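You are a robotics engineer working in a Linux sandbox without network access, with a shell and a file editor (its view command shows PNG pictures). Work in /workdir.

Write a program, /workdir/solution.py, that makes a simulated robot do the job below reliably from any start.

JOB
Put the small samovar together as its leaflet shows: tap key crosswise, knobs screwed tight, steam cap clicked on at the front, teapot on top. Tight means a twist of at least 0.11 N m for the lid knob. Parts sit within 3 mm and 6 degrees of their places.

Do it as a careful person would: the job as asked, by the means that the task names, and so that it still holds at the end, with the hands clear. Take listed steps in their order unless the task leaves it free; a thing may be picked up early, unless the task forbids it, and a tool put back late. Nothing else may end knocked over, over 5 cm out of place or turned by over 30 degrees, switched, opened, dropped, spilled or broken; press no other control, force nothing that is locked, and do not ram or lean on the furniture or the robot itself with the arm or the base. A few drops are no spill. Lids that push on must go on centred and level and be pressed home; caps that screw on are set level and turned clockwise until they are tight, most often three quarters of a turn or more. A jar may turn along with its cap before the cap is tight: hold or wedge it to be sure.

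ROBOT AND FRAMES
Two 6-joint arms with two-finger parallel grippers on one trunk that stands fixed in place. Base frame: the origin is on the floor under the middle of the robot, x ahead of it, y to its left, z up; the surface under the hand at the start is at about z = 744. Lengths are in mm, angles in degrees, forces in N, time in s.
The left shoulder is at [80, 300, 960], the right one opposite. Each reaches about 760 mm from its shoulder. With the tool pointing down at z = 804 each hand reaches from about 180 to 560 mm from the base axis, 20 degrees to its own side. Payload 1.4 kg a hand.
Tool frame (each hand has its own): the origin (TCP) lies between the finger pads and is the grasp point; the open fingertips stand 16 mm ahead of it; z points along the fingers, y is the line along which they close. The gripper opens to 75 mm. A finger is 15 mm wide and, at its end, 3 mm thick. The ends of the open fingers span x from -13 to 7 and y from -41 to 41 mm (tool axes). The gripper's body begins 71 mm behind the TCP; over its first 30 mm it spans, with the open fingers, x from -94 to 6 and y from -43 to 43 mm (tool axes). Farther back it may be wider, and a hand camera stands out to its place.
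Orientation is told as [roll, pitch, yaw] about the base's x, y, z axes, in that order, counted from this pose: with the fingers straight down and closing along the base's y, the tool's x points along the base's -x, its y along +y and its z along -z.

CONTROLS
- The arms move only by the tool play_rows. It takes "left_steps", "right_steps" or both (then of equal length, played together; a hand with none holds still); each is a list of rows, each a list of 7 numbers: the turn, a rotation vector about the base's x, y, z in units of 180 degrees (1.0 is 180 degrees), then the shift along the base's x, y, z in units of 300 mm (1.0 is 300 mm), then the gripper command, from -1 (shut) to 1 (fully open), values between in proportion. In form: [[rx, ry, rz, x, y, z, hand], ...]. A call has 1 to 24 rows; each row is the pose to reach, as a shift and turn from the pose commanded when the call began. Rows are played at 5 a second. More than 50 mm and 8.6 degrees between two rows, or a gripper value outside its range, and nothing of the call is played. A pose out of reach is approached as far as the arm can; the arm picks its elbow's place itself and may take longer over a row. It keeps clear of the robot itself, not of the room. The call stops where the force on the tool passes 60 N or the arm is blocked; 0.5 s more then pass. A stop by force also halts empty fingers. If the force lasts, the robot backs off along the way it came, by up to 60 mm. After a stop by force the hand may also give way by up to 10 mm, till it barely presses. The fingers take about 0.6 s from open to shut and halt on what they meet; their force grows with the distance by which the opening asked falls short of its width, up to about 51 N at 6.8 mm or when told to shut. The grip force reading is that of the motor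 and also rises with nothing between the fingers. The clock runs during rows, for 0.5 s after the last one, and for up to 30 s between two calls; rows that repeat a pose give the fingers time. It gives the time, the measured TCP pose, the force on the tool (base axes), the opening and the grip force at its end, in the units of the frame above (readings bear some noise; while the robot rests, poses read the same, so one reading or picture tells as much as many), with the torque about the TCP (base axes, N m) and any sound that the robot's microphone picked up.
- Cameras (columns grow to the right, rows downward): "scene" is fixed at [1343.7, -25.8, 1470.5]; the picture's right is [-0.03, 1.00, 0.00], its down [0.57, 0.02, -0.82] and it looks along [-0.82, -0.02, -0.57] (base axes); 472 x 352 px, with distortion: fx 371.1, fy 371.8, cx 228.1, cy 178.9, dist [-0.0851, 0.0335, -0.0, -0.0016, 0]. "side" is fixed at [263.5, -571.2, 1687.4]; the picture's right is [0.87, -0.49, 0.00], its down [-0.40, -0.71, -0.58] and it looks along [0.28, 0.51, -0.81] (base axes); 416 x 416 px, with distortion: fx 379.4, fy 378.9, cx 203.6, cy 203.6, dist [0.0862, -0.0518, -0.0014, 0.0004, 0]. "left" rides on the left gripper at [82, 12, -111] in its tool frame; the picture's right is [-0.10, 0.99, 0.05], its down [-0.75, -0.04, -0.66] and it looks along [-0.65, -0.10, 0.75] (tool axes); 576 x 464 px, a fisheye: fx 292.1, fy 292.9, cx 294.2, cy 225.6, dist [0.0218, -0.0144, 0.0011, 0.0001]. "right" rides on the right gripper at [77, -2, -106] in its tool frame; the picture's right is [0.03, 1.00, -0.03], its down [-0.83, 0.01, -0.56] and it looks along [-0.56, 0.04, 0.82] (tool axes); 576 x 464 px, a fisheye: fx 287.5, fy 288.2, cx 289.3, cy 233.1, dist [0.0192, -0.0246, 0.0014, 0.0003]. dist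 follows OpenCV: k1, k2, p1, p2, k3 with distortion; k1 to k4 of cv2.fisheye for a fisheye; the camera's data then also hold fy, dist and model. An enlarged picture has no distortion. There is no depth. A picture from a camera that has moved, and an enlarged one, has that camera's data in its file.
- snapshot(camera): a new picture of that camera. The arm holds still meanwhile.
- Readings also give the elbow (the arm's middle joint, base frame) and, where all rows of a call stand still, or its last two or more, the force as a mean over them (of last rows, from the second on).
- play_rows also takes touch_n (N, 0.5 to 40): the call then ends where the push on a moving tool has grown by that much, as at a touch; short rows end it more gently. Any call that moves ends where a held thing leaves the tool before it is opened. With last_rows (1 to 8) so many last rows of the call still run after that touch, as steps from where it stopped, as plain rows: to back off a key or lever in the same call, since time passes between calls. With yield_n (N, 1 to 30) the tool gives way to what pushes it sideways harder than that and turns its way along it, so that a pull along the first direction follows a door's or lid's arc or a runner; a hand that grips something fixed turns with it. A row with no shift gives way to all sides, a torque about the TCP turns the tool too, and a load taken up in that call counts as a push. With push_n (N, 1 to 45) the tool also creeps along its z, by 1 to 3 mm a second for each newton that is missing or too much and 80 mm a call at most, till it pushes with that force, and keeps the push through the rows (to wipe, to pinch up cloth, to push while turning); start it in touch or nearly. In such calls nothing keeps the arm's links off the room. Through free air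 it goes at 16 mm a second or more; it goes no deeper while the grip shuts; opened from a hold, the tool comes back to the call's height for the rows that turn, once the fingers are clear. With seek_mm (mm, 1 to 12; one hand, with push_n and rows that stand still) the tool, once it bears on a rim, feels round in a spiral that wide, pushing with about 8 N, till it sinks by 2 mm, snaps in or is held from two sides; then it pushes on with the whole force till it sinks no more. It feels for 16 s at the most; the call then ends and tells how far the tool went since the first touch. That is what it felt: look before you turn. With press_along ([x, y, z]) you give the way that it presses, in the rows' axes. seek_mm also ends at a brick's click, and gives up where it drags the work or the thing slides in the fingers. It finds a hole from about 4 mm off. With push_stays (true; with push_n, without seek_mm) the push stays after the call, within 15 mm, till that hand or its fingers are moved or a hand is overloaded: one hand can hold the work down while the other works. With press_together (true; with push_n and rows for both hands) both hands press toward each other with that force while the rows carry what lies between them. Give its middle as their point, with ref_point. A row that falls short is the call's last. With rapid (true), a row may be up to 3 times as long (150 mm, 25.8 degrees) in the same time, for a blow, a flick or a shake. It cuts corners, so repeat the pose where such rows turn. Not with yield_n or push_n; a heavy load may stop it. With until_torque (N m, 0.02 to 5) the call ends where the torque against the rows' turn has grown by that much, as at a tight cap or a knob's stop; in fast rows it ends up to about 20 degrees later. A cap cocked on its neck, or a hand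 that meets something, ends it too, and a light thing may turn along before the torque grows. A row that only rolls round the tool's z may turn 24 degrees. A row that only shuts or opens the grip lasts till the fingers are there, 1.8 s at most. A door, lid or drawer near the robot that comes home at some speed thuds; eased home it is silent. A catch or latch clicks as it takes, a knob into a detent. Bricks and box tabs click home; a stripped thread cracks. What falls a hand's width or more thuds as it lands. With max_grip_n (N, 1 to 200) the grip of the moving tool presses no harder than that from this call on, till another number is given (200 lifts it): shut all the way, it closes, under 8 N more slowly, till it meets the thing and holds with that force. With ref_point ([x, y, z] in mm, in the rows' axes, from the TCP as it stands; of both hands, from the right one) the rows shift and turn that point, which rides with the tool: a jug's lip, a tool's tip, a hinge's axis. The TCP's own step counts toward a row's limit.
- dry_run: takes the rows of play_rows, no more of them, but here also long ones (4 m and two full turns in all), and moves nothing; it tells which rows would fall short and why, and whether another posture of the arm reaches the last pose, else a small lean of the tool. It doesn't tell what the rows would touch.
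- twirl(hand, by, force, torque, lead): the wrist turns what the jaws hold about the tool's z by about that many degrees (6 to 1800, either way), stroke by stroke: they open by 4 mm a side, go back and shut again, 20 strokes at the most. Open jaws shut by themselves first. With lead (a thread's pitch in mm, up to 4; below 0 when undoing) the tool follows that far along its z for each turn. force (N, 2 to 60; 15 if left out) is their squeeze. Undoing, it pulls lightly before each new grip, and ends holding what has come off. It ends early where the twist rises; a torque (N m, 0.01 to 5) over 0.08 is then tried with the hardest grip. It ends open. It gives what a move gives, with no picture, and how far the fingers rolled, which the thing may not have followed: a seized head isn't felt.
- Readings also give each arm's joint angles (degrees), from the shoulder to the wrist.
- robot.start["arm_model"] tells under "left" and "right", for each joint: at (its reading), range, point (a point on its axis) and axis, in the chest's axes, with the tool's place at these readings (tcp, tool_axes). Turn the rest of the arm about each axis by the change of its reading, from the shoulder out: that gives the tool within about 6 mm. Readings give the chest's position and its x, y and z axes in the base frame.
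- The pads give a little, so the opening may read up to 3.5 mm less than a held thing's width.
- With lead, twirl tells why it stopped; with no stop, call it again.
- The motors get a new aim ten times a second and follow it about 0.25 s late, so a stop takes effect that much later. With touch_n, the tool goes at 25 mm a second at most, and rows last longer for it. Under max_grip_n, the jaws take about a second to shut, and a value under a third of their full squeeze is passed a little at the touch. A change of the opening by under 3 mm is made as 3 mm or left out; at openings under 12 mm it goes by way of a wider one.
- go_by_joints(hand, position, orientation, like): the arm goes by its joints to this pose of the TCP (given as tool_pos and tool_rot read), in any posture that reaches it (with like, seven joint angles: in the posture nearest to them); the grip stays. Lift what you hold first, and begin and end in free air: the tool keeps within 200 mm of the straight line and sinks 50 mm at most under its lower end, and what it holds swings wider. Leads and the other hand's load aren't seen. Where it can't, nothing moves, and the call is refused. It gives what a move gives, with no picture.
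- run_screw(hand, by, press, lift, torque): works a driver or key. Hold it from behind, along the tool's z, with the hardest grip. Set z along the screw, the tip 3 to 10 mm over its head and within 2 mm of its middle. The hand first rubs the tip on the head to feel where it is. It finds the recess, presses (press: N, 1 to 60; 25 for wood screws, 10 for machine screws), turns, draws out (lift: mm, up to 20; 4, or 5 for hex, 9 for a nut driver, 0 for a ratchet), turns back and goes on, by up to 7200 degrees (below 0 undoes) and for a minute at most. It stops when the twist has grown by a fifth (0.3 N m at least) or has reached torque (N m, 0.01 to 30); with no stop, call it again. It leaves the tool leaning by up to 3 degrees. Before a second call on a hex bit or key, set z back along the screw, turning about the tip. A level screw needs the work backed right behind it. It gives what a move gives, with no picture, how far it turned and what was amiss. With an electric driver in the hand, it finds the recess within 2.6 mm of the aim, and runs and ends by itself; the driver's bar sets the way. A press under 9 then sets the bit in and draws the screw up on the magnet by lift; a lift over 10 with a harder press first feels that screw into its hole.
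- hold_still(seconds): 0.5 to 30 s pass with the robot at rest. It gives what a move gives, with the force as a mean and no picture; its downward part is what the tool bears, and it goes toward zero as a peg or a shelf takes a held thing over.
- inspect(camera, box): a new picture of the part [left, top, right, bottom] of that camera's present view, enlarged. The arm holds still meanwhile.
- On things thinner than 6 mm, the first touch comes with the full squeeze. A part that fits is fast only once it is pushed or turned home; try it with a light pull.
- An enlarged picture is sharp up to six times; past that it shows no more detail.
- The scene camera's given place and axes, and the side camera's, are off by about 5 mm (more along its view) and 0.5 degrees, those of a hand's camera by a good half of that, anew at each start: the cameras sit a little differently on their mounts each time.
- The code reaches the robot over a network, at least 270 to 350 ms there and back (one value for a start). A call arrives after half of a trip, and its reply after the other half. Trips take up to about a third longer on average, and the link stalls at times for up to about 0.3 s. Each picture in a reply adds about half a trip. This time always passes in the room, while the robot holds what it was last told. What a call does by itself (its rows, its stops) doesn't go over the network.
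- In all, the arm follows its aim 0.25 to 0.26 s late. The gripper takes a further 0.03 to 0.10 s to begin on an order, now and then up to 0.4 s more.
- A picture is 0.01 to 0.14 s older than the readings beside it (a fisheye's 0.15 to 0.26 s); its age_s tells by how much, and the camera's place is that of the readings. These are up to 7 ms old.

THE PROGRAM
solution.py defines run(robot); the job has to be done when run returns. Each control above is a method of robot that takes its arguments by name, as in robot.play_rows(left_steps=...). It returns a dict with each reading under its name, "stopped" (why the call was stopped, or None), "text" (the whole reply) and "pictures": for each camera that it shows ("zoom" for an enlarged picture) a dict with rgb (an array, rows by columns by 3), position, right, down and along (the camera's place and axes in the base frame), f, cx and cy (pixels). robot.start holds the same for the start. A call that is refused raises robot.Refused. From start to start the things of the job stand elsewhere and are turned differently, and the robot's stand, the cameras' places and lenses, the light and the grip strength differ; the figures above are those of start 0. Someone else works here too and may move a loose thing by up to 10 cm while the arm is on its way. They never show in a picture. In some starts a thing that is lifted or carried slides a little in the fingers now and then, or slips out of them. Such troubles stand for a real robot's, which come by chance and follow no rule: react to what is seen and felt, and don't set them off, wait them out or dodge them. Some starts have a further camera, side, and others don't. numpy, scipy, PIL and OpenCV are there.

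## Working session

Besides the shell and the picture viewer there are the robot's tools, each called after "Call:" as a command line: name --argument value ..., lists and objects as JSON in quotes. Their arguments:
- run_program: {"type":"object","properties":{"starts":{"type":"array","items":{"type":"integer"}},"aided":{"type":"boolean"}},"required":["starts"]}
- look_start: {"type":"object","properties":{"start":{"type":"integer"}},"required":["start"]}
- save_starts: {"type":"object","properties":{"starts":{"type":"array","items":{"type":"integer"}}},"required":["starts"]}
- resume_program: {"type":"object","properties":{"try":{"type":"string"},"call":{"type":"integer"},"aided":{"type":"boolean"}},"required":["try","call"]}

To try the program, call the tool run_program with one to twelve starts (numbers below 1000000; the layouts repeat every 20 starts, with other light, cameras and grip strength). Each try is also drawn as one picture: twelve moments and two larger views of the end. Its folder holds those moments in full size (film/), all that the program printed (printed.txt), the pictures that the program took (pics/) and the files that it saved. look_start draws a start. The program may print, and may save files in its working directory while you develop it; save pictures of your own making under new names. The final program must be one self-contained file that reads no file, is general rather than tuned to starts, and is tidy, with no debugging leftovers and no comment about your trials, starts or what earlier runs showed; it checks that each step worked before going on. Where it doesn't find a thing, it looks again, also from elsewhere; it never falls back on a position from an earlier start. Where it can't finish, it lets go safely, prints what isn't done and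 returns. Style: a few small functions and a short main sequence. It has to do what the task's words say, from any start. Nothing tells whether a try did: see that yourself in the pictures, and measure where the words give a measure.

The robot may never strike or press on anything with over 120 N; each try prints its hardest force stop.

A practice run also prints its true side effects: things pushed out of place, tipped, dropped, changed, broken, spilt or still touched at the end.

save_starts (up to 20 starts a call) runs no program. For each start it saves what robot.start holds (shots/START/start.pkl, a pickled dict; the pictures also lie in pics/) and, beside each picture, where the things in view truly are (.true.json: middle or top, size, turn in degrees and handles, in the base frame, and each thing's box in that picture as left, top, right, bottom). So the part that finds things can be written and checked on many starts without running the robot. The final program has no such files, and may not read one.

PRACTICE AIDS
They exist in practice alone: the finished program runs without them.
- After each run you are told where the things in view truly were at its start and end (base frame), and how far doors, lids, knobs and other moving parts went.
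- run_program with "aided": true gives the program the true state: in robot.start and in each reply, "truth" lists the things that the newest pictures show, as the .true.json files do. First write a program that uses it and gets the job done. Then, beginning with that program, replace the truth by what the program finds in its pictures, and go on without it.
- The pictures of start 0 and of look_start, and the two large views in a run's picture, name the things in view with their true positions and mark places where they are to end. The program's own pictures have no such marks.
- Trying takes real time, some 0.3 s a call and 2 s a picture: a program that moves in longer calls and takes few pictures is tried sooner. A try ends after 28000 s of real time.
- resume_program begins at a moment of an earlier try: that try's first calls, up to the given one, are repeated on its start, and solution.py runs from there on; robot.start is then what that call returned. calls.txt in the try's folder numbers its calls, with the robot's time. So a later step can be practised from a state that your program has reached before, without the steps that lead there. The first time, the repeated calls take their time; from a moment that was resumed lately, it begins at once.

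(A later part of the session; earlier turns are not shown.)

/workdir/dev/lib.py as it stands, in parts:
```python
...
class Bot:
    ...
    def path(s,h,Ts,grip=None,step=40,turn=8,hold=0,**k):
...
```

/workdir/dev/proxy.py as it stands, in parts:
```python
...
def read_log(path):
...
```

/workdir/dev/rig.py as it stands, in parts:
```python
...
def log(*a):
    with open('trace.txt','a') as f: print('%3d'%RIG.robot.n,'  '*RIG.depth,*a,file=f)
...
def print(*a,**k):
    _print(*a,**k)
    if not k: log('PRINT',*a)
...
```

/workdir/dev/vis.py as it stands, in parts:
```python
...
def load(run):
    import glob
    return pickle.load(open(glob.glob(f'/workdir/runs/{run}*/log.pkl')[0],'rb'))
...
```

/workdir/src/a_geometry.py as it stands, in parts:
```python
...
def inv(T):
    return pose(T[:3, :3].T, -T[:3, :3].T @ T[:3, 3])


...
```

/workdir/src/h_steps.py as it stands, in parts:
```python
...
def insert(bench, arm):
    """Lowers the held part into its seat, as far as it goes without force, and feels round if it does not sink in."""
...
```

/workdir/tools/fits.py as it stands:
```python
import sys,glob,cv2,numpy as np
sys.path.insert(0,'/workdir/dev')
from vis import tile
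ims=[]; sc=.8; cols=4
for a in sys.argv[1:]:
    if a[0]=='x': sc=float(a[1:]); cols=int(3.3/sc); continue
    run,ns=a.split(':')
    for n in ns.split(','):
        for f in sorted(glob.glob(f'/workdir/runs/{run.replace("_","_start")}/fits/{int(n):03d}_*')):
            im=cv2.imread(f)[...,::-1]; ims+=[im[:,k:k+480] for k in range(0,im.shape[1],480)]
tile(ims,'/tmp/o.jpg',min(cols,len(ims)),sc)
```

```bash
cd /workdir && cat > tools/steps.py <<'E'
import sys; sys.path.insert(0,'/workdir/dev')
import pickle,numpy as np
from scipy.spatial.transform import Rotation as Ro
fmt=lambda v:'['+' '.join('%.1f'%x for x in v)+']'
run,h,a,b=sys.argv[1:5]; names=sys.argv[5:]; P0=None
f=open(f'/workdir/runs/{run.replace("_","_start")}/log.pks','rb')
while 1:
    try: e=pickle.load(f)
    except EOFError: break
    if e['call']=='play_rows' and int(a)<=e['n']<=int(b) and h+'_steps' in e['args']:
        st=e['st']; P=np.array(st[h+'_tool_pos']); R=Ro.from_euler('xyz',st[h+'_tool_rot'],degrees=True)
        if P0 is None: P0,R0=P,R
        r=np.array(e['args'][h+'_steps'])
        print(e['n'],len(r),'at',fmt(np.r_[P-P0,(R*R0.inv()).as_rotvec(degrees=True)]),'o',st[h+'_opening'],'F',fmt(st[h+'_force']),*['| %d %d %d y%d t%d'%(*t['centre'],t['yaw'],t['tilt']) for n in names for t in e['truth'] or [] if t['name']==n])
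E
python tools/steps.py 023_15 left 44 98 'small samovar lid' 'small samovar'; grep -A3 "held lid" runs/023_start15/trace.txt | tail -12 | cut -c1-170
```

```text
47 15 at [0.0 0.0 0.0 0.0 0.0 0.0] o 47.9 F [1.6 -1.1 -1.2] | 466 32 970 y-86 t0 | 435 30 848 y-85 t0
48 15 at [0.6 -1.5 -1.6 -0.3 -0.1 -0.2] o 47.9 F [-0.1 0.8 -2.5] | 467 31 969 y-86 t0 | 435 30 848 y-85 t0
49 16 at [0.6 -1.8 -6.1 -0.3 -0.1 -0.2] o 47.9 F [-0.5 0.2 -1.9] | 467 31 964 y-86 t0 | 435 30 848 y-85 t0
50 15 at [0.6 -2.0 -12.6 -0.1 -0.1 -0.3] o 47.9 F [-8.7 5.0 -5.2] | 467 31 958 y-86 t0 | 435 30 848 y-85 t0
51 15 at [0.5 -1.4 -15.4 -0.2 -0.1 -0.3] o 47.9 F [0.3 1.4 -2.4] | 467 31 955 y-86 t0 | 435 30 848 y-85 t0
52 15 at [0.9 -1.6 -20.4 -0.1 -0.2 -0.2] o 47.7 F [0.8 0.4 -2.3] | 467 31 950 y-84 t2 | 435 30 848 y-85 t0
53 15 at [0.0 -0.9 -25.4 -0.1 0.0 -0.2] o 47.2 F [-0.9 1.1 -1.1] | 467 33 945 y-81 t3 | 435 30 848 y-85 t0
54 15 at [0.5 -1.4 -28.6 -0.2 -0.2 -0.1] o 47.2 F [4.2 -1.8 -1.6] | 467 32 942 y-81 t2 | 435 30 848 y-85 t0
55 15 at [1.0 -1.2 -33.8 -0.1 -0.1 -0.0] o 47.2 F [-2.9 0.9 -3.3] | 467 32 936 y-81 t3 | 435 30 848 y-85 t0
56 15 at [1.0 -1.0 -36.2 -0.1 -0.3 -0.0] o 47.2 F [0.2 -0.4 -1.4] | 468 32 934 y-81 t3 | 435 30 848 y-85 t0
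57 15 at [0.5 -0.6 -44.3 -0.1 -0.1 -0.1] o 47.2 F [2.8 -1.0 -1.3] | 467 32 926 y-81 t3 | 435 30 848 y-85 t0
58 15 at [0.5 -0.9 -47.9 -0.2 -0.2 -0.0] o 47.2 F [-0.2 0.0 -2.4] | 467 33 923 y-81 t2 | 435 30 848 y-85 t0
59 15 at [0.2 -1.7 -53.5 -0.2 0.0 -0.1] o 47.2 F [-7.6 2.4 -3.5] | 467 32 917 y-81 t2 | 435 30 848 y-85 t0
60 15 at [1.1 -0.8 -56.7 -0.1 -0.1 -0.2] o 47.2 F [-2.3 -0.6 -3.7] | 467 32 913 y-81 t2 | 435 30 848 y-85 t0
61 15 at [1.2 -1.6 -58.9 -0.2 -0.1 -0.1] o 47.2 F [-0.1 -0.8 -1.9] | 468 32 911 y-81 t1 | 435 30 848 y-85 t0
62 15 at [0.7 -1.8 -60.9 -0.8 -0.3 0.1] o 47.2 F [2.1 -2.2 0.0] | 468 31 909 y-81 t0 | 435 30 848 y-85 t0
63 2 at [0.8 -1.2 -61.5 -0.7 -0.1 0.1] o 47.2 F [2.7 -1.3 0.6] | 467 31 909 y-81 t0 | 435 30 848 y-85 t0
64 1 at [0.9 -1.0 -61.6 -0.7 -0.1 0.1] o 63.2 F [1.2 0.0 0.3] | 467 31 909 y-81 t0 | 435 30 848 y-85 t0
65 4 at [10.2 2.2 -43.9 -1.6 -1.7 0.1] o 63.2 F [-8.5 3.2 -1.7] | 467 31 909 y-81 t0 | 435 30 848 y-85 t0
66 24 at [2.3 18.1 5.2 -0.8 -0.2 -0.0] o 63.2 F [-0.9 0.3 -0.7] | 467 31 909 y-81 t0 | 435 30 848 y-85 t0
69 10 at [-11.5 -3.1 10.5 11.0 9.1 64.8] o 63.2 F [3.2 -2.0 1.9] | 467 31 909 y-81 t0 | 435 30 848 y-85 t0
72 3 at [-4.5 -7.6 -30.2 10.9 9.1 64.6] o 63.2 F [0.9 -0.6 0.9] | 467 31 909 y-81 t0 | 435 30 848 y-85 t0
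73 15 at [-4.6 -8.2 -39.4 11.7 9.4 64.7] o 63.2 F [1.6 -1.0 0.8] | 467 31 909 y-81 t0 | 435 30 848 y-85 t0
75 15 at [-4.9 -8.3 -39.5 11.3 9.6 64.5] o 63.2 F [2.1 0.8 -0.4] | 467 31 909 y-81 t0 | 435 30 848 y-85 t0
76 19 at [-2.1 -9.6 -61.4 11.5 9.4 64.6] o 63.2 F [0.0 0.2 -0.5] | 467 31 909 y-81 t0 | 435 30 848 y-85 t0
77 1 at [-1.8 -9.8 -60.2 11.4 9.4 64.6] o 47.9 F [-1.5 1.4 0.1] | 467 31 909 y-81 t0 | 435 30 848 y-85 t0
78 16 at [-2.2 -8.7 -60.3 11.8 8.4 59.7] o 47.2 F [0.0 -0.4 0.4] | 468 31 909 y-81 t0 | 435 30 848 y-85 t0
79 2 at [-2.2 -8.7 -60.3 11.8 8.4 59.7] o 47.2 F [-0.2 -0.2 0.1] | 468 31 909 y-81 t0 | 435 30 848 y-85 t0
80 1 at [-1.9 -8.7 -60.2 11.8 8.4 59.8] o 63.2 F [1.5 -0.9 0.2] | 468 31 909 y-81 t0 | 435 30 848 y-85 t0
81 4 at [2.4 -9.3 -39.5 10.3 7.9 59.6] o 63.2 F [-5.9 2.0 -1.9] | 468 31 909 y-81 t0 | 435 30 848 y-85 t0
82 24 at [-12.0 -1.4 8.8 11.6 8.3 59.8] o 63.2 F [-1.8 0.8 -0.2] | 468 31 909 y-81 t0 | 435 30 848 y-85 t0
85 2 at [-10.5 -3.7 10.9 10.9 9.3 64.4] o 63.2 F [-1.3 1.0 -0.3] | 468 31 909 y-81 t0 | 435 30 848 y-85 t0
88 3 at [-5.3 -7.9 -32.1 10.9 9.3 64.3] o 63.2 F [6.9 -4.2 2.7] | 468 31 909 y-81 t0 | 435 30 848 y-85 t0
89 15 at [-3.9 -8.3 -38.8 11.6 9.5 64.4] o 63.2 F [1.1 -1.1 0.8] | 468 31 909 y-81 t0 | 435 30 848 y-85 t0
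91 15 at [-4.1 -7.2 -41.1 11.3 9.4 64.4] o 63.2 F [-3.0 1.9 -0.4] | 468 31 909 y-81 t0 | 435 30 848 y-85 t0
92 19 at [-1.0 -9.3 -59.1 11.2 9.4 64.4] o 63.2 F [-2.0 0.6 -0.6] | 468 31 909 y-81 t0 | 435 30 848 y-85 t0
93 15 at [-0.6 -10.5 -60.4 11.5 9.5 64.5] o 63.2 F [-0.6 0.7 0.5] | 468 31 909 y-81 t0 | 435 30 848 y-85 t0
94 1 at [-0.3 -10.3 -60.3 11.4 9.4 64.5] o 48.1 F [1.4 -1.5 1.5] | 468 31 909 y-81 t0 | 435 30 848 y-85 t0
95 15 at [-1.6 -10.0 -60.5 12.0 8.8 60.1] o 47.2 F [-2.1 1.3 1.0] | 468 31 909 y-80 t0 | 435 30 848 y-85 t0
96 15 at [-0.9 -9.1 -60.8 11.9 8.7 60.2] o 47.2 F [-6.3 4.5 0.4] | 468 31 909 y-80 t0 | 435 30 848 y-85 t0
97 2 at [-1.1 -9.1 -60.7 11.9 8.7 60.2] o 47.2 F [-2.9 1.2 -0.4] | 468 31 909 y-80 t0 | 435 30 848 y-85 t0
98 1 at [-1.1 -9.2 -60.7 11.9 8.7 60.1] o 63.2 F [-1.9 1.0 -1.4] | 468 31 909 y-80 t0 | 435 30 848 y-85 t0
 36      held lid 0.54/422 hold [5.3 -0.1 16.8] axis [-64.4 0.2 -76.5] to goal [-312.8 25.3 -108.4 0.2 0.4 -166.1]
 37      play l 22 [-41.2 -172.1 181.1 5.0 5.1 -153.0]  g0 -> open 47.9 F [-3.4 -0.4 -4.3] Mz 0.13
 38      play l 9 [38.5 -135.6 13.7 -4.4 -2.4 -41.2]  g0 -> open 47.9 F [-7.2 2.5 -6.1] Mz -0.07
 39      held lid 0.53/422 hold [5.3 -0.1 16.7] axis [-64.4 0.2 -76.5] to goal [-0.3 -0.2 85.4 -0.3 -0.5 0.3]
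 41      see l samovar 0.52/347 off [2.3 -1.1 -5.9] slack [0.2 1.9 -0.6 4.6] err[-3.8 -1.2 0.7] yaw0 tilt0/0
 43      settle l x2 left [-0.1 -0.0 -0.5 -0.1 0.0 -0.1] sag [-0.5 -0.3 1.8] 
 44      held lid 0.53/422 hold [5.3 -0.1 16.8] axis [-64.3 0.2 -76.5] to goal [-0.2 0.2 61.2 -0.1 -0.0 0.1]
 46      see l samovar 0.51/304 off [2.8 -1.9 -5.8] slack [0.2 2.0 -0.7 4.6] err[-3.8 -1.3 0.6] yaw0 tilt0/0
 48      settle l x2 left [0.0 0.5 0.7 0.1 -0.1 0.1] sag [-0.2 -0.9 1.3] 
 62      lower l x14 left [0.3 0.6 -0.9 0.6 0.1 -0.2] sag [-0.2 -0.9 1.3] 0.9
```

```bash
cd /workdir && cat > /tmp/facet.py <<'E'
import sys,glob,pickle; sys.path[:0]=['/workdir/dev','/workdir']
import numpy as np
def heading(v): return np.degrees(np.arctan2(v[1],v[0]))
rows=[]
for fn in sorted(glob.glob('/workdir/runs/02[0-9]*/log.pks')):
    f=open(fn,'rb'); last=None
    while 1:
        try: e=pickle.load(f)
        except EOFError: break
        if 'st' in e: st=e['st']
        if e['call']=='held' and e['thing'] in('lid','teapot') and e['match']>.25:
            a=(heading(e['tool'][:,1])-90-heading(e['pose'][:,0]))%360; o=st[e['hand']+'_opening']
            k=(e['thing'],round(a/3),o)
            if k!=last: print(fn.split('/')[3],e['n'],e['thing'],'%.1f'%a,'mod30 %.1f'%(a%30),o)
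            last=k
E
python /tmp/facet.py; for s in 0 4 9; do echo "--- $s"; awk '/checkpoint steam cap done/{p=1} p' runs/023_start$s/trace.txt | grep -v "settle\|play . [0-9]* [^{]*Mz [-0-9.]*$" | cut -c1-190 | head -64; done
```

```text
020_start14 70 lid 80.2 mod30 20.2 47.9
020_start3 64 lid 39.7 mod30 9.7 47.9
020_start8 75 lid 140.1 mod30 20.1 47.8
020_start8 106 lid 40.3 mod30 10.3 47.8
021_start14 63 lid 79.8 mod30 19.8 47.9
021_start3 67 lid 39.8 mod30 9.8 47.9
021_start8 71 lid 120.0 mod30 0.0 48.5
021_start8 92 lid 30.0 mod30 30.0 48.5
023_start0 31 lid 319.9 mod30 19.9 47.8
023_start0 51 lid 29.7 mod30 29.7 48.6
023_start0 251 teapot 169.4 mod30 19.4 46.2
023_start0 285 teapot 165.9 mod30 15.9 45.6
023_start12 33 lid 160.0 mod30 10.0 48.0
023_start12 42 lid 160.0 mod30 10.0 47.7
023_start15 36 lid 349.7 mod30 19.7 47.9
023_start15 39 lid 349.5 mod30 19.5 47.9
023_start4 34 lid 110.0 mod30 20.0 47.9
023_start4 188 teapot 69.5 mod30 9.5 46.5
023_start7 33 lid 30.1 mod30 0.1 48.6
023_start9 33 lid 230.0 mod30 20.0 47.9
--- 0
181  === checkpoint steam cap done
181  time 464.6 real 601 cpu 29
181      plan crown right lean 45.0 w 72.0 cost 5.3 
184      see r crown 0.63/502 off [-6.7 4.2 -4.6] slack [0.1 0.7 -0.3 -1.5] err[-6.4 3.1 -5.7] yaw0 tilt0/0
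187      see r crown 0.25/485 off [-6.7 4.2 -4.6] slack [0.1 0.7 -0.3 -1.5] err[-6.4 3.1 -5.7] yaw0 tilt0/0
187    PRINT crown: it is not to be seen from close by
187    withdrawn left
190    withdrawn right
194      samovar err[-2.7 3.1 0.6] yaw-0 tilt0/0 level 738.4
196      lid board 
198      teapot board 
199      find teapot 0.45 err[-6.5 3.2 -5.5] yaw0 tilt1/0
199      find crown 0.63 err[-6.3 3.1 -5.7] yaw0 tilt0/0
200      find tap key 0.42 err[-0.7 4.0 -4.7] yaw1 tilt0/0
200      find teapot lid 0.54 err[-6.5 3.7 -5.6] yaw0 tilt0/0
200      find lid knob 1 0.54 err[-0.6 4.3 -5.7] yaw0 tilt91/90
200      find lid knob 2 0.51 err[1.7 3.0 -5.2] yaw0 tilt89/90
200    === checkpoint survey
200      plan crown right lean 55.0 w 72.0 cost 6.2 
202      see r crown 0.75/485 off [-5.4 2.3 -5.2] slack [0.1 0.6 -0.2 -1.3] err[-6.3 3.1 -5.7] yaw0 tilt0/0
205      see r crown 0.70/446 off [-5.1 3.2 -5.7] slack [0.1 0.6 -0.3 -1.2] err[-6.3 3.1 -5.7] yaw0 tilt0/0
209      play r 1 [0.0 0.0 0.0 0.0 0.0 0.0] {'max_grip_n': 30.0} g0 -> open 71.0 F [0.6 0.3 0.2] Mz -0.02
211      held crown 0.62/365 hold [11.5 -0.2 20.3] axis [-82.6 -0.1 -56.4] to goal [187.8 84.9 -144.3 -0.2 1.4 0.0]
213      held crown 0.58/365 hold [11.5 -0.2 20.2] axis [-82.6 -0.1 -56.4] to goal [1.7 1.1 47.6 -0.5 0.6 0.0]
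215      see r lid 0.49/618 off [-3.0 1.4 -6.8] slack [0.1 0.7 -0.2 -1.3] err[-4.7 2.9 -4.4] yaw1 tilt0/0
218      held crown 0.59/365 hold [11.5 -0.2 20.2] axis [-82.6 -0.3 -56.4] to goal [0.7 -0.7 28.5 0.3 0.2 0.0]
220      see r lid 0.50/607 off [-4.0 3.0 -6.3] slack [0.1 0.7 -0.2 -1.3] err[-4.7 2.9 -4.4] yaw-1 tilt0/0
229      lower r x8 left [-0.9 -1.0 1.3 -0.4 0.7 -0.4] sag [1.3 0.1 3.6] -1.3
233    === checkpoint crown seated
234      see r lid 0.50/317 off [-3.7 2.8 -5.6] slack [0.1 0.8 -0.2 -1.4] err[-4.7 2.9 -4.4] yaw2 tilt0/0
235      see r crown 0.73/485 off [-3.7 2.8 -5.7] slack [0.1 0.7 -0.2 -1.4] err[-3.8 3.4 -5.0] yaw0 tilt0/0
235    MISFIT crown [0.9 0.5 -0.0 0.0] true 560 -18 940 y-138 t0 / 560 -18 905 y-105 t0 / 527 -10 843 y-104 t0
235  === checkpoint crown done
235  time 592.6 real 723 cpu 43
235      plan teapot right lean 60.0 w 46.0 cost 1.6 
238      see r teapot 0.39/352 off [-4.4 6.7 -8.9] slack [0.1 0.7 0.1 -1.2] err[-7.1 4.0 -5.5] yaw-180 tilt0/0
238      plan teapot right lean 55.0 w 46.0 cost 1.0 
240      see r teapot 0.36/388 off [-5.2 5.5 -6.4] slack [0.1 0.6 -0.3 -1.4] err[-6.5 3.2 -5.5] yaw0 tilt0/0
240      plan teapot right lean 60.0 w 46.0 cost 1.7 
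242      see r teapot 0.36/365 off [-4.3 3.3 -8.3] slack [0.1 0.5 -0.1 -1.2] err[-6.5 3.2 -5.5] yaw0 tilt0/0
245      see r teapot 0.31/361 off [-5.3 4.8 -8.3] slack [0.1 0.5 0.2 -1.1] err[-6.5 3.2 -5.5] yaw-0 tilt0/0
249      play r 1 [0.0 0.0 0.0 0.0 0.0 0.0] {'max_grip_n': 30.0} g0 -> open 46.2 F [-0.3 -0.4 -0.2] Mz 0.00
251      held teapot 0.30/324 hold [23.5 0.2 24.1] axis [-87.4 -0.3 -48.6] to goal [243.7 -30.4 -173.6 0.8 0.9 -129.4]
253      held teapot 0.24/312 hold [23.5 0.2 24.1] axis [-87.4 -0.3 -48.6] to goal [0.8 0.5 35.5 -0.1 0.3 -0.6]
255      see r lid 0.61/642 off [-3.4 1.7 -5.7] slack [0.1 0.6 0.3 -1.1] err[-4.7 2.9 -4.4] yaw10 tilt0/0
255    PRINT teapot: it is not to be seen over its seat
255    withdrawn left
257    withdrawn right
261      samovar err[-3.1 4.0 0.5] yaw-0 tilt0/0 level 738.4
263      lid board 
265      teapot board 
266      find tap key 0.43 err[-0.8 4.0 -4.7] yaw1 tilt0/0
267      find teapot lid 0.53 err[-6.4 3.7 -5.6] yaw0 tilt0/0
267      find lid knob 1 0.55 err[-0.6 4.3 -5.7] yaw0 tilt91/90
267      find lid knob 2 0.51 err[1.7 3.0 -5.1] yaw0 tilt89/90
267    === checkpoint survey
269      held teapot 0.25/316 hold [23.5 0.2 24.1] axis [-87.4 -0.3 -48.6] to goal [2.7 -1.8 37.1 0.0 0.2 -0.6]
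271      see r lid 0.62/644 off [-3.3 2.1 -5.5] slack [0.1 0.6 0.3 -1.1] err[-5.1 3.6 -4.6] yaw20 tilt0/0
271    PRINT teapot: it is not to be seen over its seat
271    withdrawn left
273    withdrawn right
277      samovar err[-3.0 4.1 0.5] yaw-1 tilt0/0 level 738.4
279      lid board 
281      teapot board 
--- 4
136  === checkpoint steam cap done
136  time 335.9 real 444 cpu 27
136      plan crown right lean 25.0 w 72.0 cost 5.0 
139      see r crown 0.74/540 off [15.2 0.9 -4.5] slack [0.2 1.8 -0.5 0.8] err[7.1 0.6 -4.8] yaw0 tilt0/0
142      see r crown 0.71/530 off [14.5 -1.0 -4.6] slack [0.2 1.8 -0.6 0.9] err[7.1 0.6 -4.8] yaw0 tilt0/0
146      play r 1 [0.0 0.0 0.0 0.0 0.0 0.0] {'max_grip_n': 30.0} g0 -> open 71.1 F [0.7 0.3 0.5] Mz 0.00
148      held crown 0.67/538 hold [7.1 0.2 25.1] axis [-42.1 -0.1 -90.7] to goal [192.7 -10.6 -140.0 -0.0 0.9 0.0]
150      held crown 0.63/537 hold [7.1 0.2 25.0] axis [-42.1 -0.1 -90.7] to goal [0.5 -1.0 53.2 0.2 0.6 0.0]
152      see r lid 0.58/667 off [10.2 -3.8 -3.9] slack [0.2 1.9 -0.5 0.8] err[5.0 -0.2 -3.4] yaw-1 tilt0/0
155      held crown 0.63/538 hold [7.1 0.1 25.1] axis [-42.1 -0.0 -90.7] to goal [0.0 -0.7 30.1 0.2 0.1 0.0]
157      see r lid 0.61/650 off [10.6 -3.3 -3.6] slack [0.2 1.9 -0.4 0.7] err[5.0 -0.2 -3.4] yaw-1 tilt0/0
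170      lower r x8 left [-0.6 -0.6 0.5 -0.1 0.9 -0.0] sag [0.2 0.8 2.2] -0.5
174    === checkpoint crown seated
175      see r lid 0.58/294 off [10.5 -2.5 -3.6] slack [0.2 1.9 -0.4 0.7] err[5.0 -0.2 -3.4] yaw-0 tilt0/0
176      see r crown 0.69/505 off [10.5 -2.3 -3.6] slack [0.2 1.9 -0.4 0.7] err[4.9 -0.5 -4.0] yaw0 tilt0/0
176    MISFIT crown [0.9 0.8 -0.1 0.0] true 446 -236 929 y-137 t0 / 445 -237 894 y-101 t0 / 413 -230 832 y-101 t0
176  === checkpoint crown done
176  time 440.7 real 563 cpu 30
176      plan teapot right lean 35.0 w 46.0 cost 1.0 
179      see r teapot 0.32/377 off [17.2 -1.4 -6.7] slack [0.2 1.8 -0.6 0.4] err[6.6 1.0 -4.6] yaw-0 tilt0/0
182      see r teapot 0.29/395 off [17.3 -0.6 -8.3] slack [0.2 1.8 -0.9 0.1] err[6.6 1.0 -4.6] yaw-0 tilt0/0
186      play r 1 [0.0 0.0 0.0 0.0 0.0 0.0] {'max_grip_n': 30.0} g0 -> open 46.5 F [-0.4 3.4 0.6] Mz -0.04
188      held teapot 0.37/397 hold [14.8 0.5 34.6] axis [-57.8 -0.3 -81.6] to goal [263.4 -157.5 -169.1 -0.1 1.0 62.8]
190      held teapot 0.32/397 hold [14.8 0.4 34.5] axis [-57.9 -0.4 -81.5] to goal [-0.4 -1.4 36.7 0.5 1.0 -0.0]
192      see r lid 0.58/592 off [10.2 -1.8 -3.7] slack [0.2 1.9 -0.9 0.0] err[5.0 -0.2 -3.4] yaw-1 tilt0/0
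196      held teapot 0.34/396 hold [14.9 0.5 34.4] axis [-57.9 -0.4 -81.5] to goal [-1.3 0.7 13.7 0.2 -0.1 0.2]
198      see r lid 0.54/539 off [10.6 -1.3 -3.9] slack [0.2 1.9 -0.8 -0.0] err[5.0 -0.2 -3.4] yaw-1 tilt0/0
204      lower r x4 left [-2.7 1.3 -0.7 0.1 0.9 -0.0] sag [1.0 0.5 2.5] 0.7
208    === checkpoint teapot seated
209      see r lid 0.46/251 off [9.4 -0.4 -4.3] slack [0.2 1.8 -0.7 -0.0] err[5.0 -0.2 -3.4] yaw-2 tilt0/0
210      see r teapot 0.30/375 off [8.9 -0.1 -4.6] slack [0.2 1.7 -0.5 0.0] err[4.4 0.9 -2.8] yaw-1 tilt0/0
210    MISFIT teapot [3.1 -0.1 1.0 0.6] true 449 -238 971 y-101 t0 / 445 -237 894 y-101 t0 / 413 -230 832 y-101 t0
210  === checkpoint teapot done
210  time 523.2 real 646 cpu 34
210      plan teapot lid right lean 30.0 w 14.8 cost 0.4 
213      see r teapot lid 0.58/534 off [15.5 1.6 -6.8] slack [0.2 1.8 -0.7 0.2] err[6.2 0.9 -4.6] yaw0 tilt0/0
216      see r teapot lid 0.53/546 off [14.7 -0.7 -6.1] slack [0.2 2.0 -0.9 0.4] err[6.2 0.9 -4.6] yaw0 tilt1/0
219      play r 1 [0.0 0.0 0.0 0.0 0.0 0.0] {'max_grip_n': 30.0} g0 -> open 14.0 F [1.8 -0.3 -0.4] Mz -0.02
221      held teapot lid 0.53/525 hold [4.5 0.1 18.3] axis [-49.8 0.0 -86.7] to goal [318.8 -47.0 -223.3 -0.2 0.6 0.0]
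223      held teapot lid 0.52/523 hold [4.6 0.1 18.1] axis [-49.8 0.1 -86.7] to goal [0.8 -1.0 34.0 0.2 0.4 0.0]
225      see r teapot 0.26/664 off [11.4 -3.4 -2.8] slack [0.2 2.3 -0.8 0.5] err[4.4 0.9 -2.8] yaw-2 tilt0/0
227      held teapot lid 0.50/523 hold [4.7 0.1 18.0] axis [-49.8 0.2 -86.7] to goal [0.9 -0.5 13.3 -0.2 0.2 0.0]
229      see r teapot 0.26/592 off [11.5 -2.8 -3.6] slack [0.2 2.1 -0.8 0.4] err[4.4 0.9 -2.8] yaw-2 tilt0/0
234      lower r x4 left [-1.0 -0.5 1.3 -0.2 0.6 -0.1] sag [0.0 0.0 0.0] -1.3
238    === checkpoint teapot lid seated
239      see r teapot 0.24/263 off [9.3 -3.3 -0.7] slack [0.2 2.2 -0.8 0.4] err[4.4 0.9 -2.8] yaw-1 tilt0/0
239    PRINT teapot lid: the teapot is not where it was
239    withdrawn left
242    withdrawn right
246      samovar err[7.5 -0.8 1.3] yaw-0 tilt0/0 level 728.3
248      lid board 
250      teapot board err[4.6 -4.2 -4.6] yaw-0 tilt0/0
252      find tap key 0.44 err[6.1 -0.1 -5.8] yaw1 tilt0/0
252      find lid knob 1 0.56 err[7.8 0.2 -4.5] yaw0 tilt91/90
252      find lid knob 2 0.51 err[7.9 1.1 -3.9] yaw0 tilt89/90
252    === checkpoint survey
252    plan_turn teapot lid right lean 35.0 cost 0.7 
254      see r teapot 0.31/272 off [10.3 -2.5 -4.0] slack [0.2 2.1 -0.7 0.4] err[5.3 1.5 -2.8] yaw-1 tilt0/0
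255      see r teapot lid 0.48/473 off [10.1 -2.2 -4.1] slack [0.2 2.1 -0.7 0.3] err[4.4 0.8 -4.7] yaw0 tilt0/0
255    MISFIT teapot lid [0.2 0.8 -1.8 0.0] true 450 -237 1009 y-45 t0 / 449 -238 971 y-102 t0 / 413 -230 832 y-101 t0
259    see r teapot lid 0.49/442 off [10.3 -1.3 -4.1] slack [0.2 2.1 -0.6 0.2] err[4.4 0.8 -4.7] yaw0 tilt0/0
261      see r teapot 0.30/290 off [11.8 -1.1 -4.2] slack [0.2 2.0 -0.6 0.2] err[5.3 1.5 -2.8] yaw-1 tilt0/0
262      see r teapot lid 0.49/443 off [11.8 -0.9 -4.2] slack [0.2 2.0 -0.6 0.2] err[6.3 0.4 -4.3] yaw0 tilt0/0
262    MISFIT teapot lid [2.1 0.4 -1.4 0.0] true 450 -237 1009 y-45 t0 / 449 -238 971 y-102 t0 / 413 -230 832 y-101 t0
--- 9
163  === checkpoint steam cap done
163  time 406.0 real 525 cpu 29
163      plan crown right lean 25.0 w 72.0 cost 5.0 
166      see r crown 0.76/538 off [0.7 -5.5 -2.2] slack [0.2 2.3 -0.0 -2.4] err[-9.4 -7.6 -1.3] yaw0 tilt0/0
169      see r crown 0.71/523 off [0.6 -5.4 -2.3] slack [0.2 2.3 -0.1 -2.3] err[-9.4 -7.6 -1.3] yaw0 tilt0/0
172      play r 1 [0.0 0.0 0.0 0.0 0.0 0.0] {'max_grip_n': 30.0} g0 -> open 70.8 F [1.4 -0.3 0.6] Mz -0.01
174      held crown 0.69/528 hold [5.3 0.0 24.0] axis [-41.8 0.2 -90.9] to goal [-239.3 -48.0 -140.0 -0.0 0.6 0.0]
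175      TROUBLE it has slipped out of the fingers stopped in row 5 (right hand): the held thing left the tool; the commanded pose is now the measured one
175    PRINT crown: it has slipped out of the fingers
175    withdrawn left
178    withdrawn right
182      samovar err[-10.1 -6.5 3.8] yaw0 tilt0/0 level 728.8
184      lid board 
186      teapot board err[-9.3 -8.5 -1.2] yaw-0 tilt0/0
187      find teapot 0.49 err[-9.4 -7.0 -1.2] yaw-0 tilt0/0
190      find crown 0.22 err[-9.9 -5.4 -11.3] yaw0 tilt0/68
192      find tap key 0.39 err[-8.9 -6.5 -1.3] yaw-1 tilt0/0
192      find teapot lid 0.74 err[-9.3 -7.0 -1.2] yaw0 tilt0/0
192      find lid knob 1 0.51 err[-9.1 -6.8 -1.6] yaw0 tilt89/90
192      find lid knob 2 0.49 err[-11.2 -8.5 -1.6] yaw0 tilt0/0
192    === checkpoint survey
194      nearby crown False False
196      nearby crown False False
198      nearby crown False False
200      nearby crown False False
202      nearby crown False False
204      nearby crown False False
206      nearby crown False False
208      nearby crown False False
210      nearby crown False False
212      nearby crown False False
214      nearby crown False False
218      nearby crown False False
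222      nearby crown False False
224      nearby crown False False
224    PRINT crown: it is nowhere to be seen
224    withdrawn left
227    withdrawn right
231      samovar err[-10.2 -6.4 3.8] yaw-0 tilt0/0 level 728.8
233      lid board 
235      teapot board err[-9.3 -8.5 -1.2] yaw-0 tilt0/0
236      find teapot 0.50 err[-9.5 -7.0 -1.1] yaw-0 tilt0/0
239      find crown 0.21 err[-7.3 -6.9 -11.3] yaw0 tilt1/68
241      find tap key 0.39 err[-8.8 -6.5 -1.3] yaw-0 tilt0/0
241      find teapot lid 0.74 err[-9.3 -7.0 -1.2] yaw0 tilt0/0
241      find lid knob 1 0.52 err[-9.1 -6.8 -1.7] yaw0 tilt89/90
241      find lid knob 2 0.46 err[-11.2 -8.6 -1.6] yaw0 tilt0/0
241    === checkpoint survey
241    PRINT crown: enough
241  PRINT Giving up enough
241  withdrawn left
241  withdrawn right
241  PRINT Not done: tap key, lid knob 1, lid knob 2, crown, teapot, teapot lid
```

```bash
cd /workdir && python - <<'E'
import sys; sys.path.insert(0,'dev')
from proxy import read_log
for e in read_log(f'runs/023_start7/log.pks'):
    if e['call']=='play_rows' and 119<=e['n']<=122: print(e['n'],[l for l in e['text'].split('\n') if not l.startswith(('left','chest','right_joint','right_elbow'))])
E
python tools/steps.py 023_7 right 112 122 'steam cap' 'small samovar lid' 'small samovar';python tools/steps.py 023_0 right 134 139 'steam cap' 'small samovar lid' 'small samovar'; python tools/steps.py 023_4 right 199 207 'spotted teapot' 'samovar crown'; python tools/fits.py 023_0:187,238,245,253,255 023_4:225,239,127 x0.8
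```

```text
119 ['time_s: 315.1', 'right_tool_pos: [352.4, -52.9, 912.0]', 'right_tool_rot: [-2.7, -11.2, 28.8]', 'right_force: [-1.8, -0.3, 36.4]', 'right_moment: [0.33, -0.18, 0.0]', 'right_opening: 17.6', 'right_grip_force: 56.9', "right joints allow a turn about the tool's z of: [110.0, -130.0]"]
120 ['time_s: 318.2', 'right_tool_pos: [355.5, -50.6, 924.6]', 'right_tool_rot: [-2.2, -13.6, 29.1]', 'right_force: [-1.6, -1.8, 0.3]', 'right_moment: [0.0, -0.04, 0.0]', 'right_opening: 17.6', 'right_grip_force: 57.0', "right joints allow a turn about the tool's z of: [110.0, -130.0]", 'heard: pop', 'stops so far: 1, the hardest at 134 N', 'stopped in row 11 (right hand): the force on the tool passed its limit at 134 N (the readings are from after the stop); the commanded pose is now the measured one']
121 ['time_s: 320.1', 'right_tool_pos: [355.5, -48.0, 938.2]', 'right_tool_rot: [-2.4, -13.6, 28.9]', 'right_force: [-1.4, -1.3, -0.8]', 'right_moment: [-0.02, 0.04, 0.03]', 'right_opening: 17.6', 'right_grip_force: 57.1', "right joints allow a turn about the tool's z of: [110.0, -130.0]", 'stops so far: 1, the hardest at 134 N']
122 ['time_s: 325.8', 'right_tool_pos: [347.6, -54.8, 990.4]', 'right_tool_rot: [-2.2, -12.6, 28.8]', 'right_force: [5.3, 4.6, 4.0]', 'right_moment: [-0.07, 0.06, 0.0]', 'right_opening: 17.6', 'right_grip_force: 56.8', "right joints allow a turn about the tool's z of: [110.0, -130.0]", 'stops so far: 1, the hardest at 134 N']
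112 1 at [0.0 0.0 0.0 0.0 0.0 0.0] o 17.6 F [-0.2 0.3 -0.7] | 353 -42 913 y68 t0 | 400 -33 904 y-79 t0 | 367 -39 843 y-79 t0
113 19 at [0.2 -0.2 -1.3 -0.1 -0.0 -0.0] o 17.6 F [-1.2 -0.3 6.6] | 354 -42 913 y68 t0 | 400 -33 904 y-79 t0 | 367 -39 843 y-79 t0
114 18 at [0.1 -0.4 -1.9 -0.2 0.1 -0.2] o 17.6 F [-2.2 -2.5 11.9] | 354 -42 913 y68 t1 | 400 -33 904 y-79 t0 | 367 -39 843 y-79 t0
115 18 at [0.3 -0.9 -2.4 -0.3 0.1 -0.0] o 17.6 F [-1.9 -0.3 18.6] | 354 -42 913 y68 t0 | 400 -33 904 y-79 t0 | 367 -39 843 y-79 t0
116 18 at [-0.5 -1.7 -5.6 -0.7 0.5 0.0] o 17.6 F [-1.4 -0.5 22.7] | 353 -42 912 y65 t0 | 400 -33 904 y-79 t0 | 367 -39 843 y-79 t0
117 18 at [-1.8 -2.2 -10.8 -1.1 1.1 -0.2] o 17.6 F [-3.6 -1.1 25.5] | 353 -42 912 y63 t0 | 400 -33 904 y-79 t0 | 367 -39 843 y-79 t0
118 18 at [-1.5 -2.8 -15.3 -1.4 1.4 0.1] o 17.6 F [-1.2 0.8 31.0] | 353 -42 912 y62 t0 | 400 -33 904 y-79 t0 | 367 -39 843 y-79 t0
119 18 at [-1.7 -3.0 -15.7 -1.6 1.4 -0.1] o 17.6 F [-1.8 -0.3 36.4] | 353 -42 912 y62 t0 | 400 -33 904 y-79 t0 | 367 -39 843 y-79 t0
120 16 at [1.4 -0.7 -3.1 -0.1 -0.5 0.3] o 17.6 F [-1.6 -1.8 0.3] | 355 -45 917 y70 t1 | 400 -28 904 y-70 t0 | 368 -38 843 y-75 t0
121 5 at [1.4 1.9 10.5 -0.2 -0.6 0.1] o 17.6 F [-1.4 -1.3 -0.8] | 355 -42 930 y70 t1 | 399 -28 904 y-70 t0 | 368 -38 843 y-75 t0
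122 24 at [-6.5 -4.9 62.7 -0.5 0.4 0.0] o 17.6 F [5.3 4.6 4.0] | 345 -46 982 y70 t0 | 399 -28 904 y-70 t0 | 368 -38 843 y-75 t0
134 20 at [0.0 0.0 0.0 0.0 0.0 0.0] o 17.8 F [-1.2 1.5 33.4] | 513 -11 912 y18 t0 | 560 -19 905 y-100 t0 | 528 -12 843 y-101 t0
135 20 at [-0.8 -0.5 -3.6 0.1 0.6 -0.4] o 17.8 F [-1.2 0.6 38.1] | 513 -11 912 y19 t0 | 560 -19 905 y-100 t0 | 528 -12 843 y-101 t0
136 22 at [2.2 -0.3 11.3 1.3 -1.3 -0.8] o 17.8 F [2.8 4.0 11.8] | 511 -13 912 y21 t0 | 559 -19 905 y-97 t0 | 528 -12 843 y-101 t0
137 8 at [2.9 1.9 13.4 1.2 -1.5 -0.4] o 17.8 F [-2.6 -4.0 2.2] | 511 -13 912 y21 t1 | 559 -19 905 y-97 t0 | 528 -12 843 y-101 t0
138 1 at [3.6 1.4 13.9 1.1 -1.6 -0.5] o 32.6 F [-1.2 -1.9 2.6] | 511 -11 912 y20 t0 | 559 -17 905 y-98 t0 | 528 -12 843 y-101 t0
139 8 at [2.0 3.1 31.8 1.4 -2.2 -0.5] o 32.6 F [-10.2 -8.1 -4.4] | 511 -11 912 y20 t0 | 558 -18 905 y-98 t0 | 528 -12 843 y-101 t0
199 15 at [0.0 0.0 0.0 0.0 0.0 0.0] o 46.2 F [-4.3 -1.5 -5.3] | 446 -238 984 y-101 t1 | 446 -236 929 y-137 t0
200 15 at [-0.3 1.2 0.0 -0.0 -0.3 0.1] o 46.2 F [1.5 0.1 -0.4] | 446 -238 984 y-102 t1 | 446 -236 929 y-137 t0
201 15 at [-0.2 0.8 -3.6 -0.0 -0.3 0.0] o 46.2 F [-1.0 -0.8 -2.2] | 446 -238 981 y-102 t1 | 446 -236 929 y-137 t0
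202 15 at [1.4 1.1 -8.4 -0.0 -0.5 -0.0] o 46.2 F [1.6 0.6 -1.1] | 448 -237 976 y-102 t1 | 446 -236 929 y-137 t0
203 15 at [-0.6 1.0 -12.2 0.1 -0.4 0.1] o 46.2 F [1.1 -1.0 -0.6] | 446 -238 972 y-102 t1 | 446 -237 929 y-138 t0
204 15 at [2.5 -0.6 -13.2 -0.1 -1.1 0.0] o 46.2 F [-6.3 -1.6 -3.5] | 449 -238 971 y-102 t1 | 446 -236 929 y-139 t0
205 2 at [2.3 0.9 -12.7 -0.2 -1.1 0.3] o 46.2 F [6.8 1.4 3.4] | 449 -238 971 y-101 t1 | 446 -236 929 y-139 t0
206 1 at [3.2 -0.4 -12.7 -0.1 -1.2 0.1] o 60.2 F [0.8 0.8 0.6] | 449 -238 971 y-101 t0 | 446 -236 929 y-139 t0
207 4 at [5.8 3.9 7.6 0.3 -3.0 0.2] o 60.2 F [-6.7 -3.2 -3.5] | 449 -238 971 y-101 t0 | 446 -236 929 y-139 t0
```

View /tmp/o.jpg

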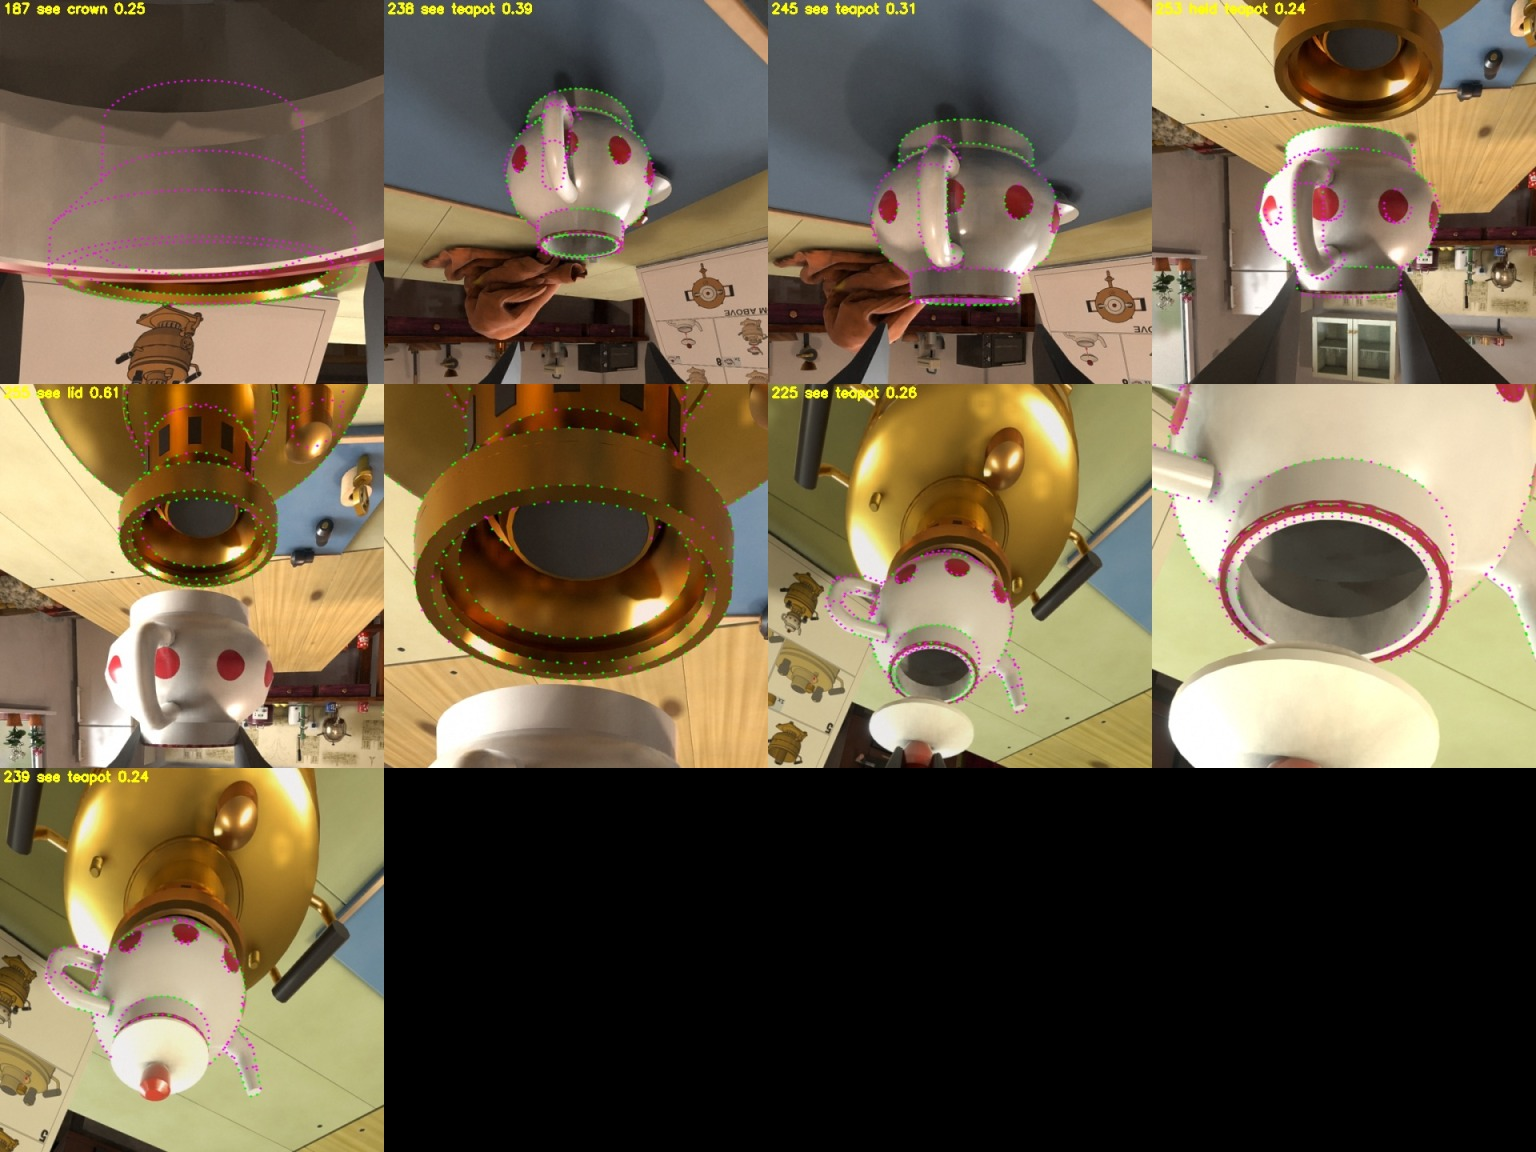

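```bash
cd /workdir && ls runs/023_start0/fits | grep cap; ls runs/023_start0/*.pkl runs/023_start4/*.pkl; python tools/fits.py $(for s in 0 4 9; do echo 023_$s:$(ls runs/023_start$s/fits | grep held_steamcap | head -2 | cut -c1-3 | paste -sd,); done) x1.05
```

```text
091_see_steamcap.jpg
094_see_steamcap.jpg
099_held_steamcap.jpg
101_held_steamcap.jpg
105_held_steamcap.jpg
122_see_steamcap.jpg
125_see_steamcap.jpg
142_see_steamcap.jpg
runs/023_start0/cp_016.pkl
runs/023_start0/cp_081.pkl
runs/023_start0/cp_083.pkl
runs/023_start0/cp_119.pkl
runs/023_start0/cp_181.pkl
runs/023_start0/cp_200.pkl
runs/023_start0/cp_233.pkl
runs/023_start0/cp_235.pkl
runs/023_start0/cp_267.pkl
runs/023_start0/cp_283.pkl
runs/023_start4/cp_017.pkl
runs/023_start4/cp_064.pkl
runs/023_start4/cp_083.pkl
runs/023_start4/cp_112.pkl
runs/023_start4/cp_136.pkl
runs/023_start4/cp_174.pkl
runs/023_start4/cp_176.pkl
runs/023_start4/cp_208.pkl
runs/023_start4/cp_210.pkl
runs/023_start4/cp_238.pkl
runs/023_start4/cp_252.pkl
runs/023_start4/cp_262.pkl
```

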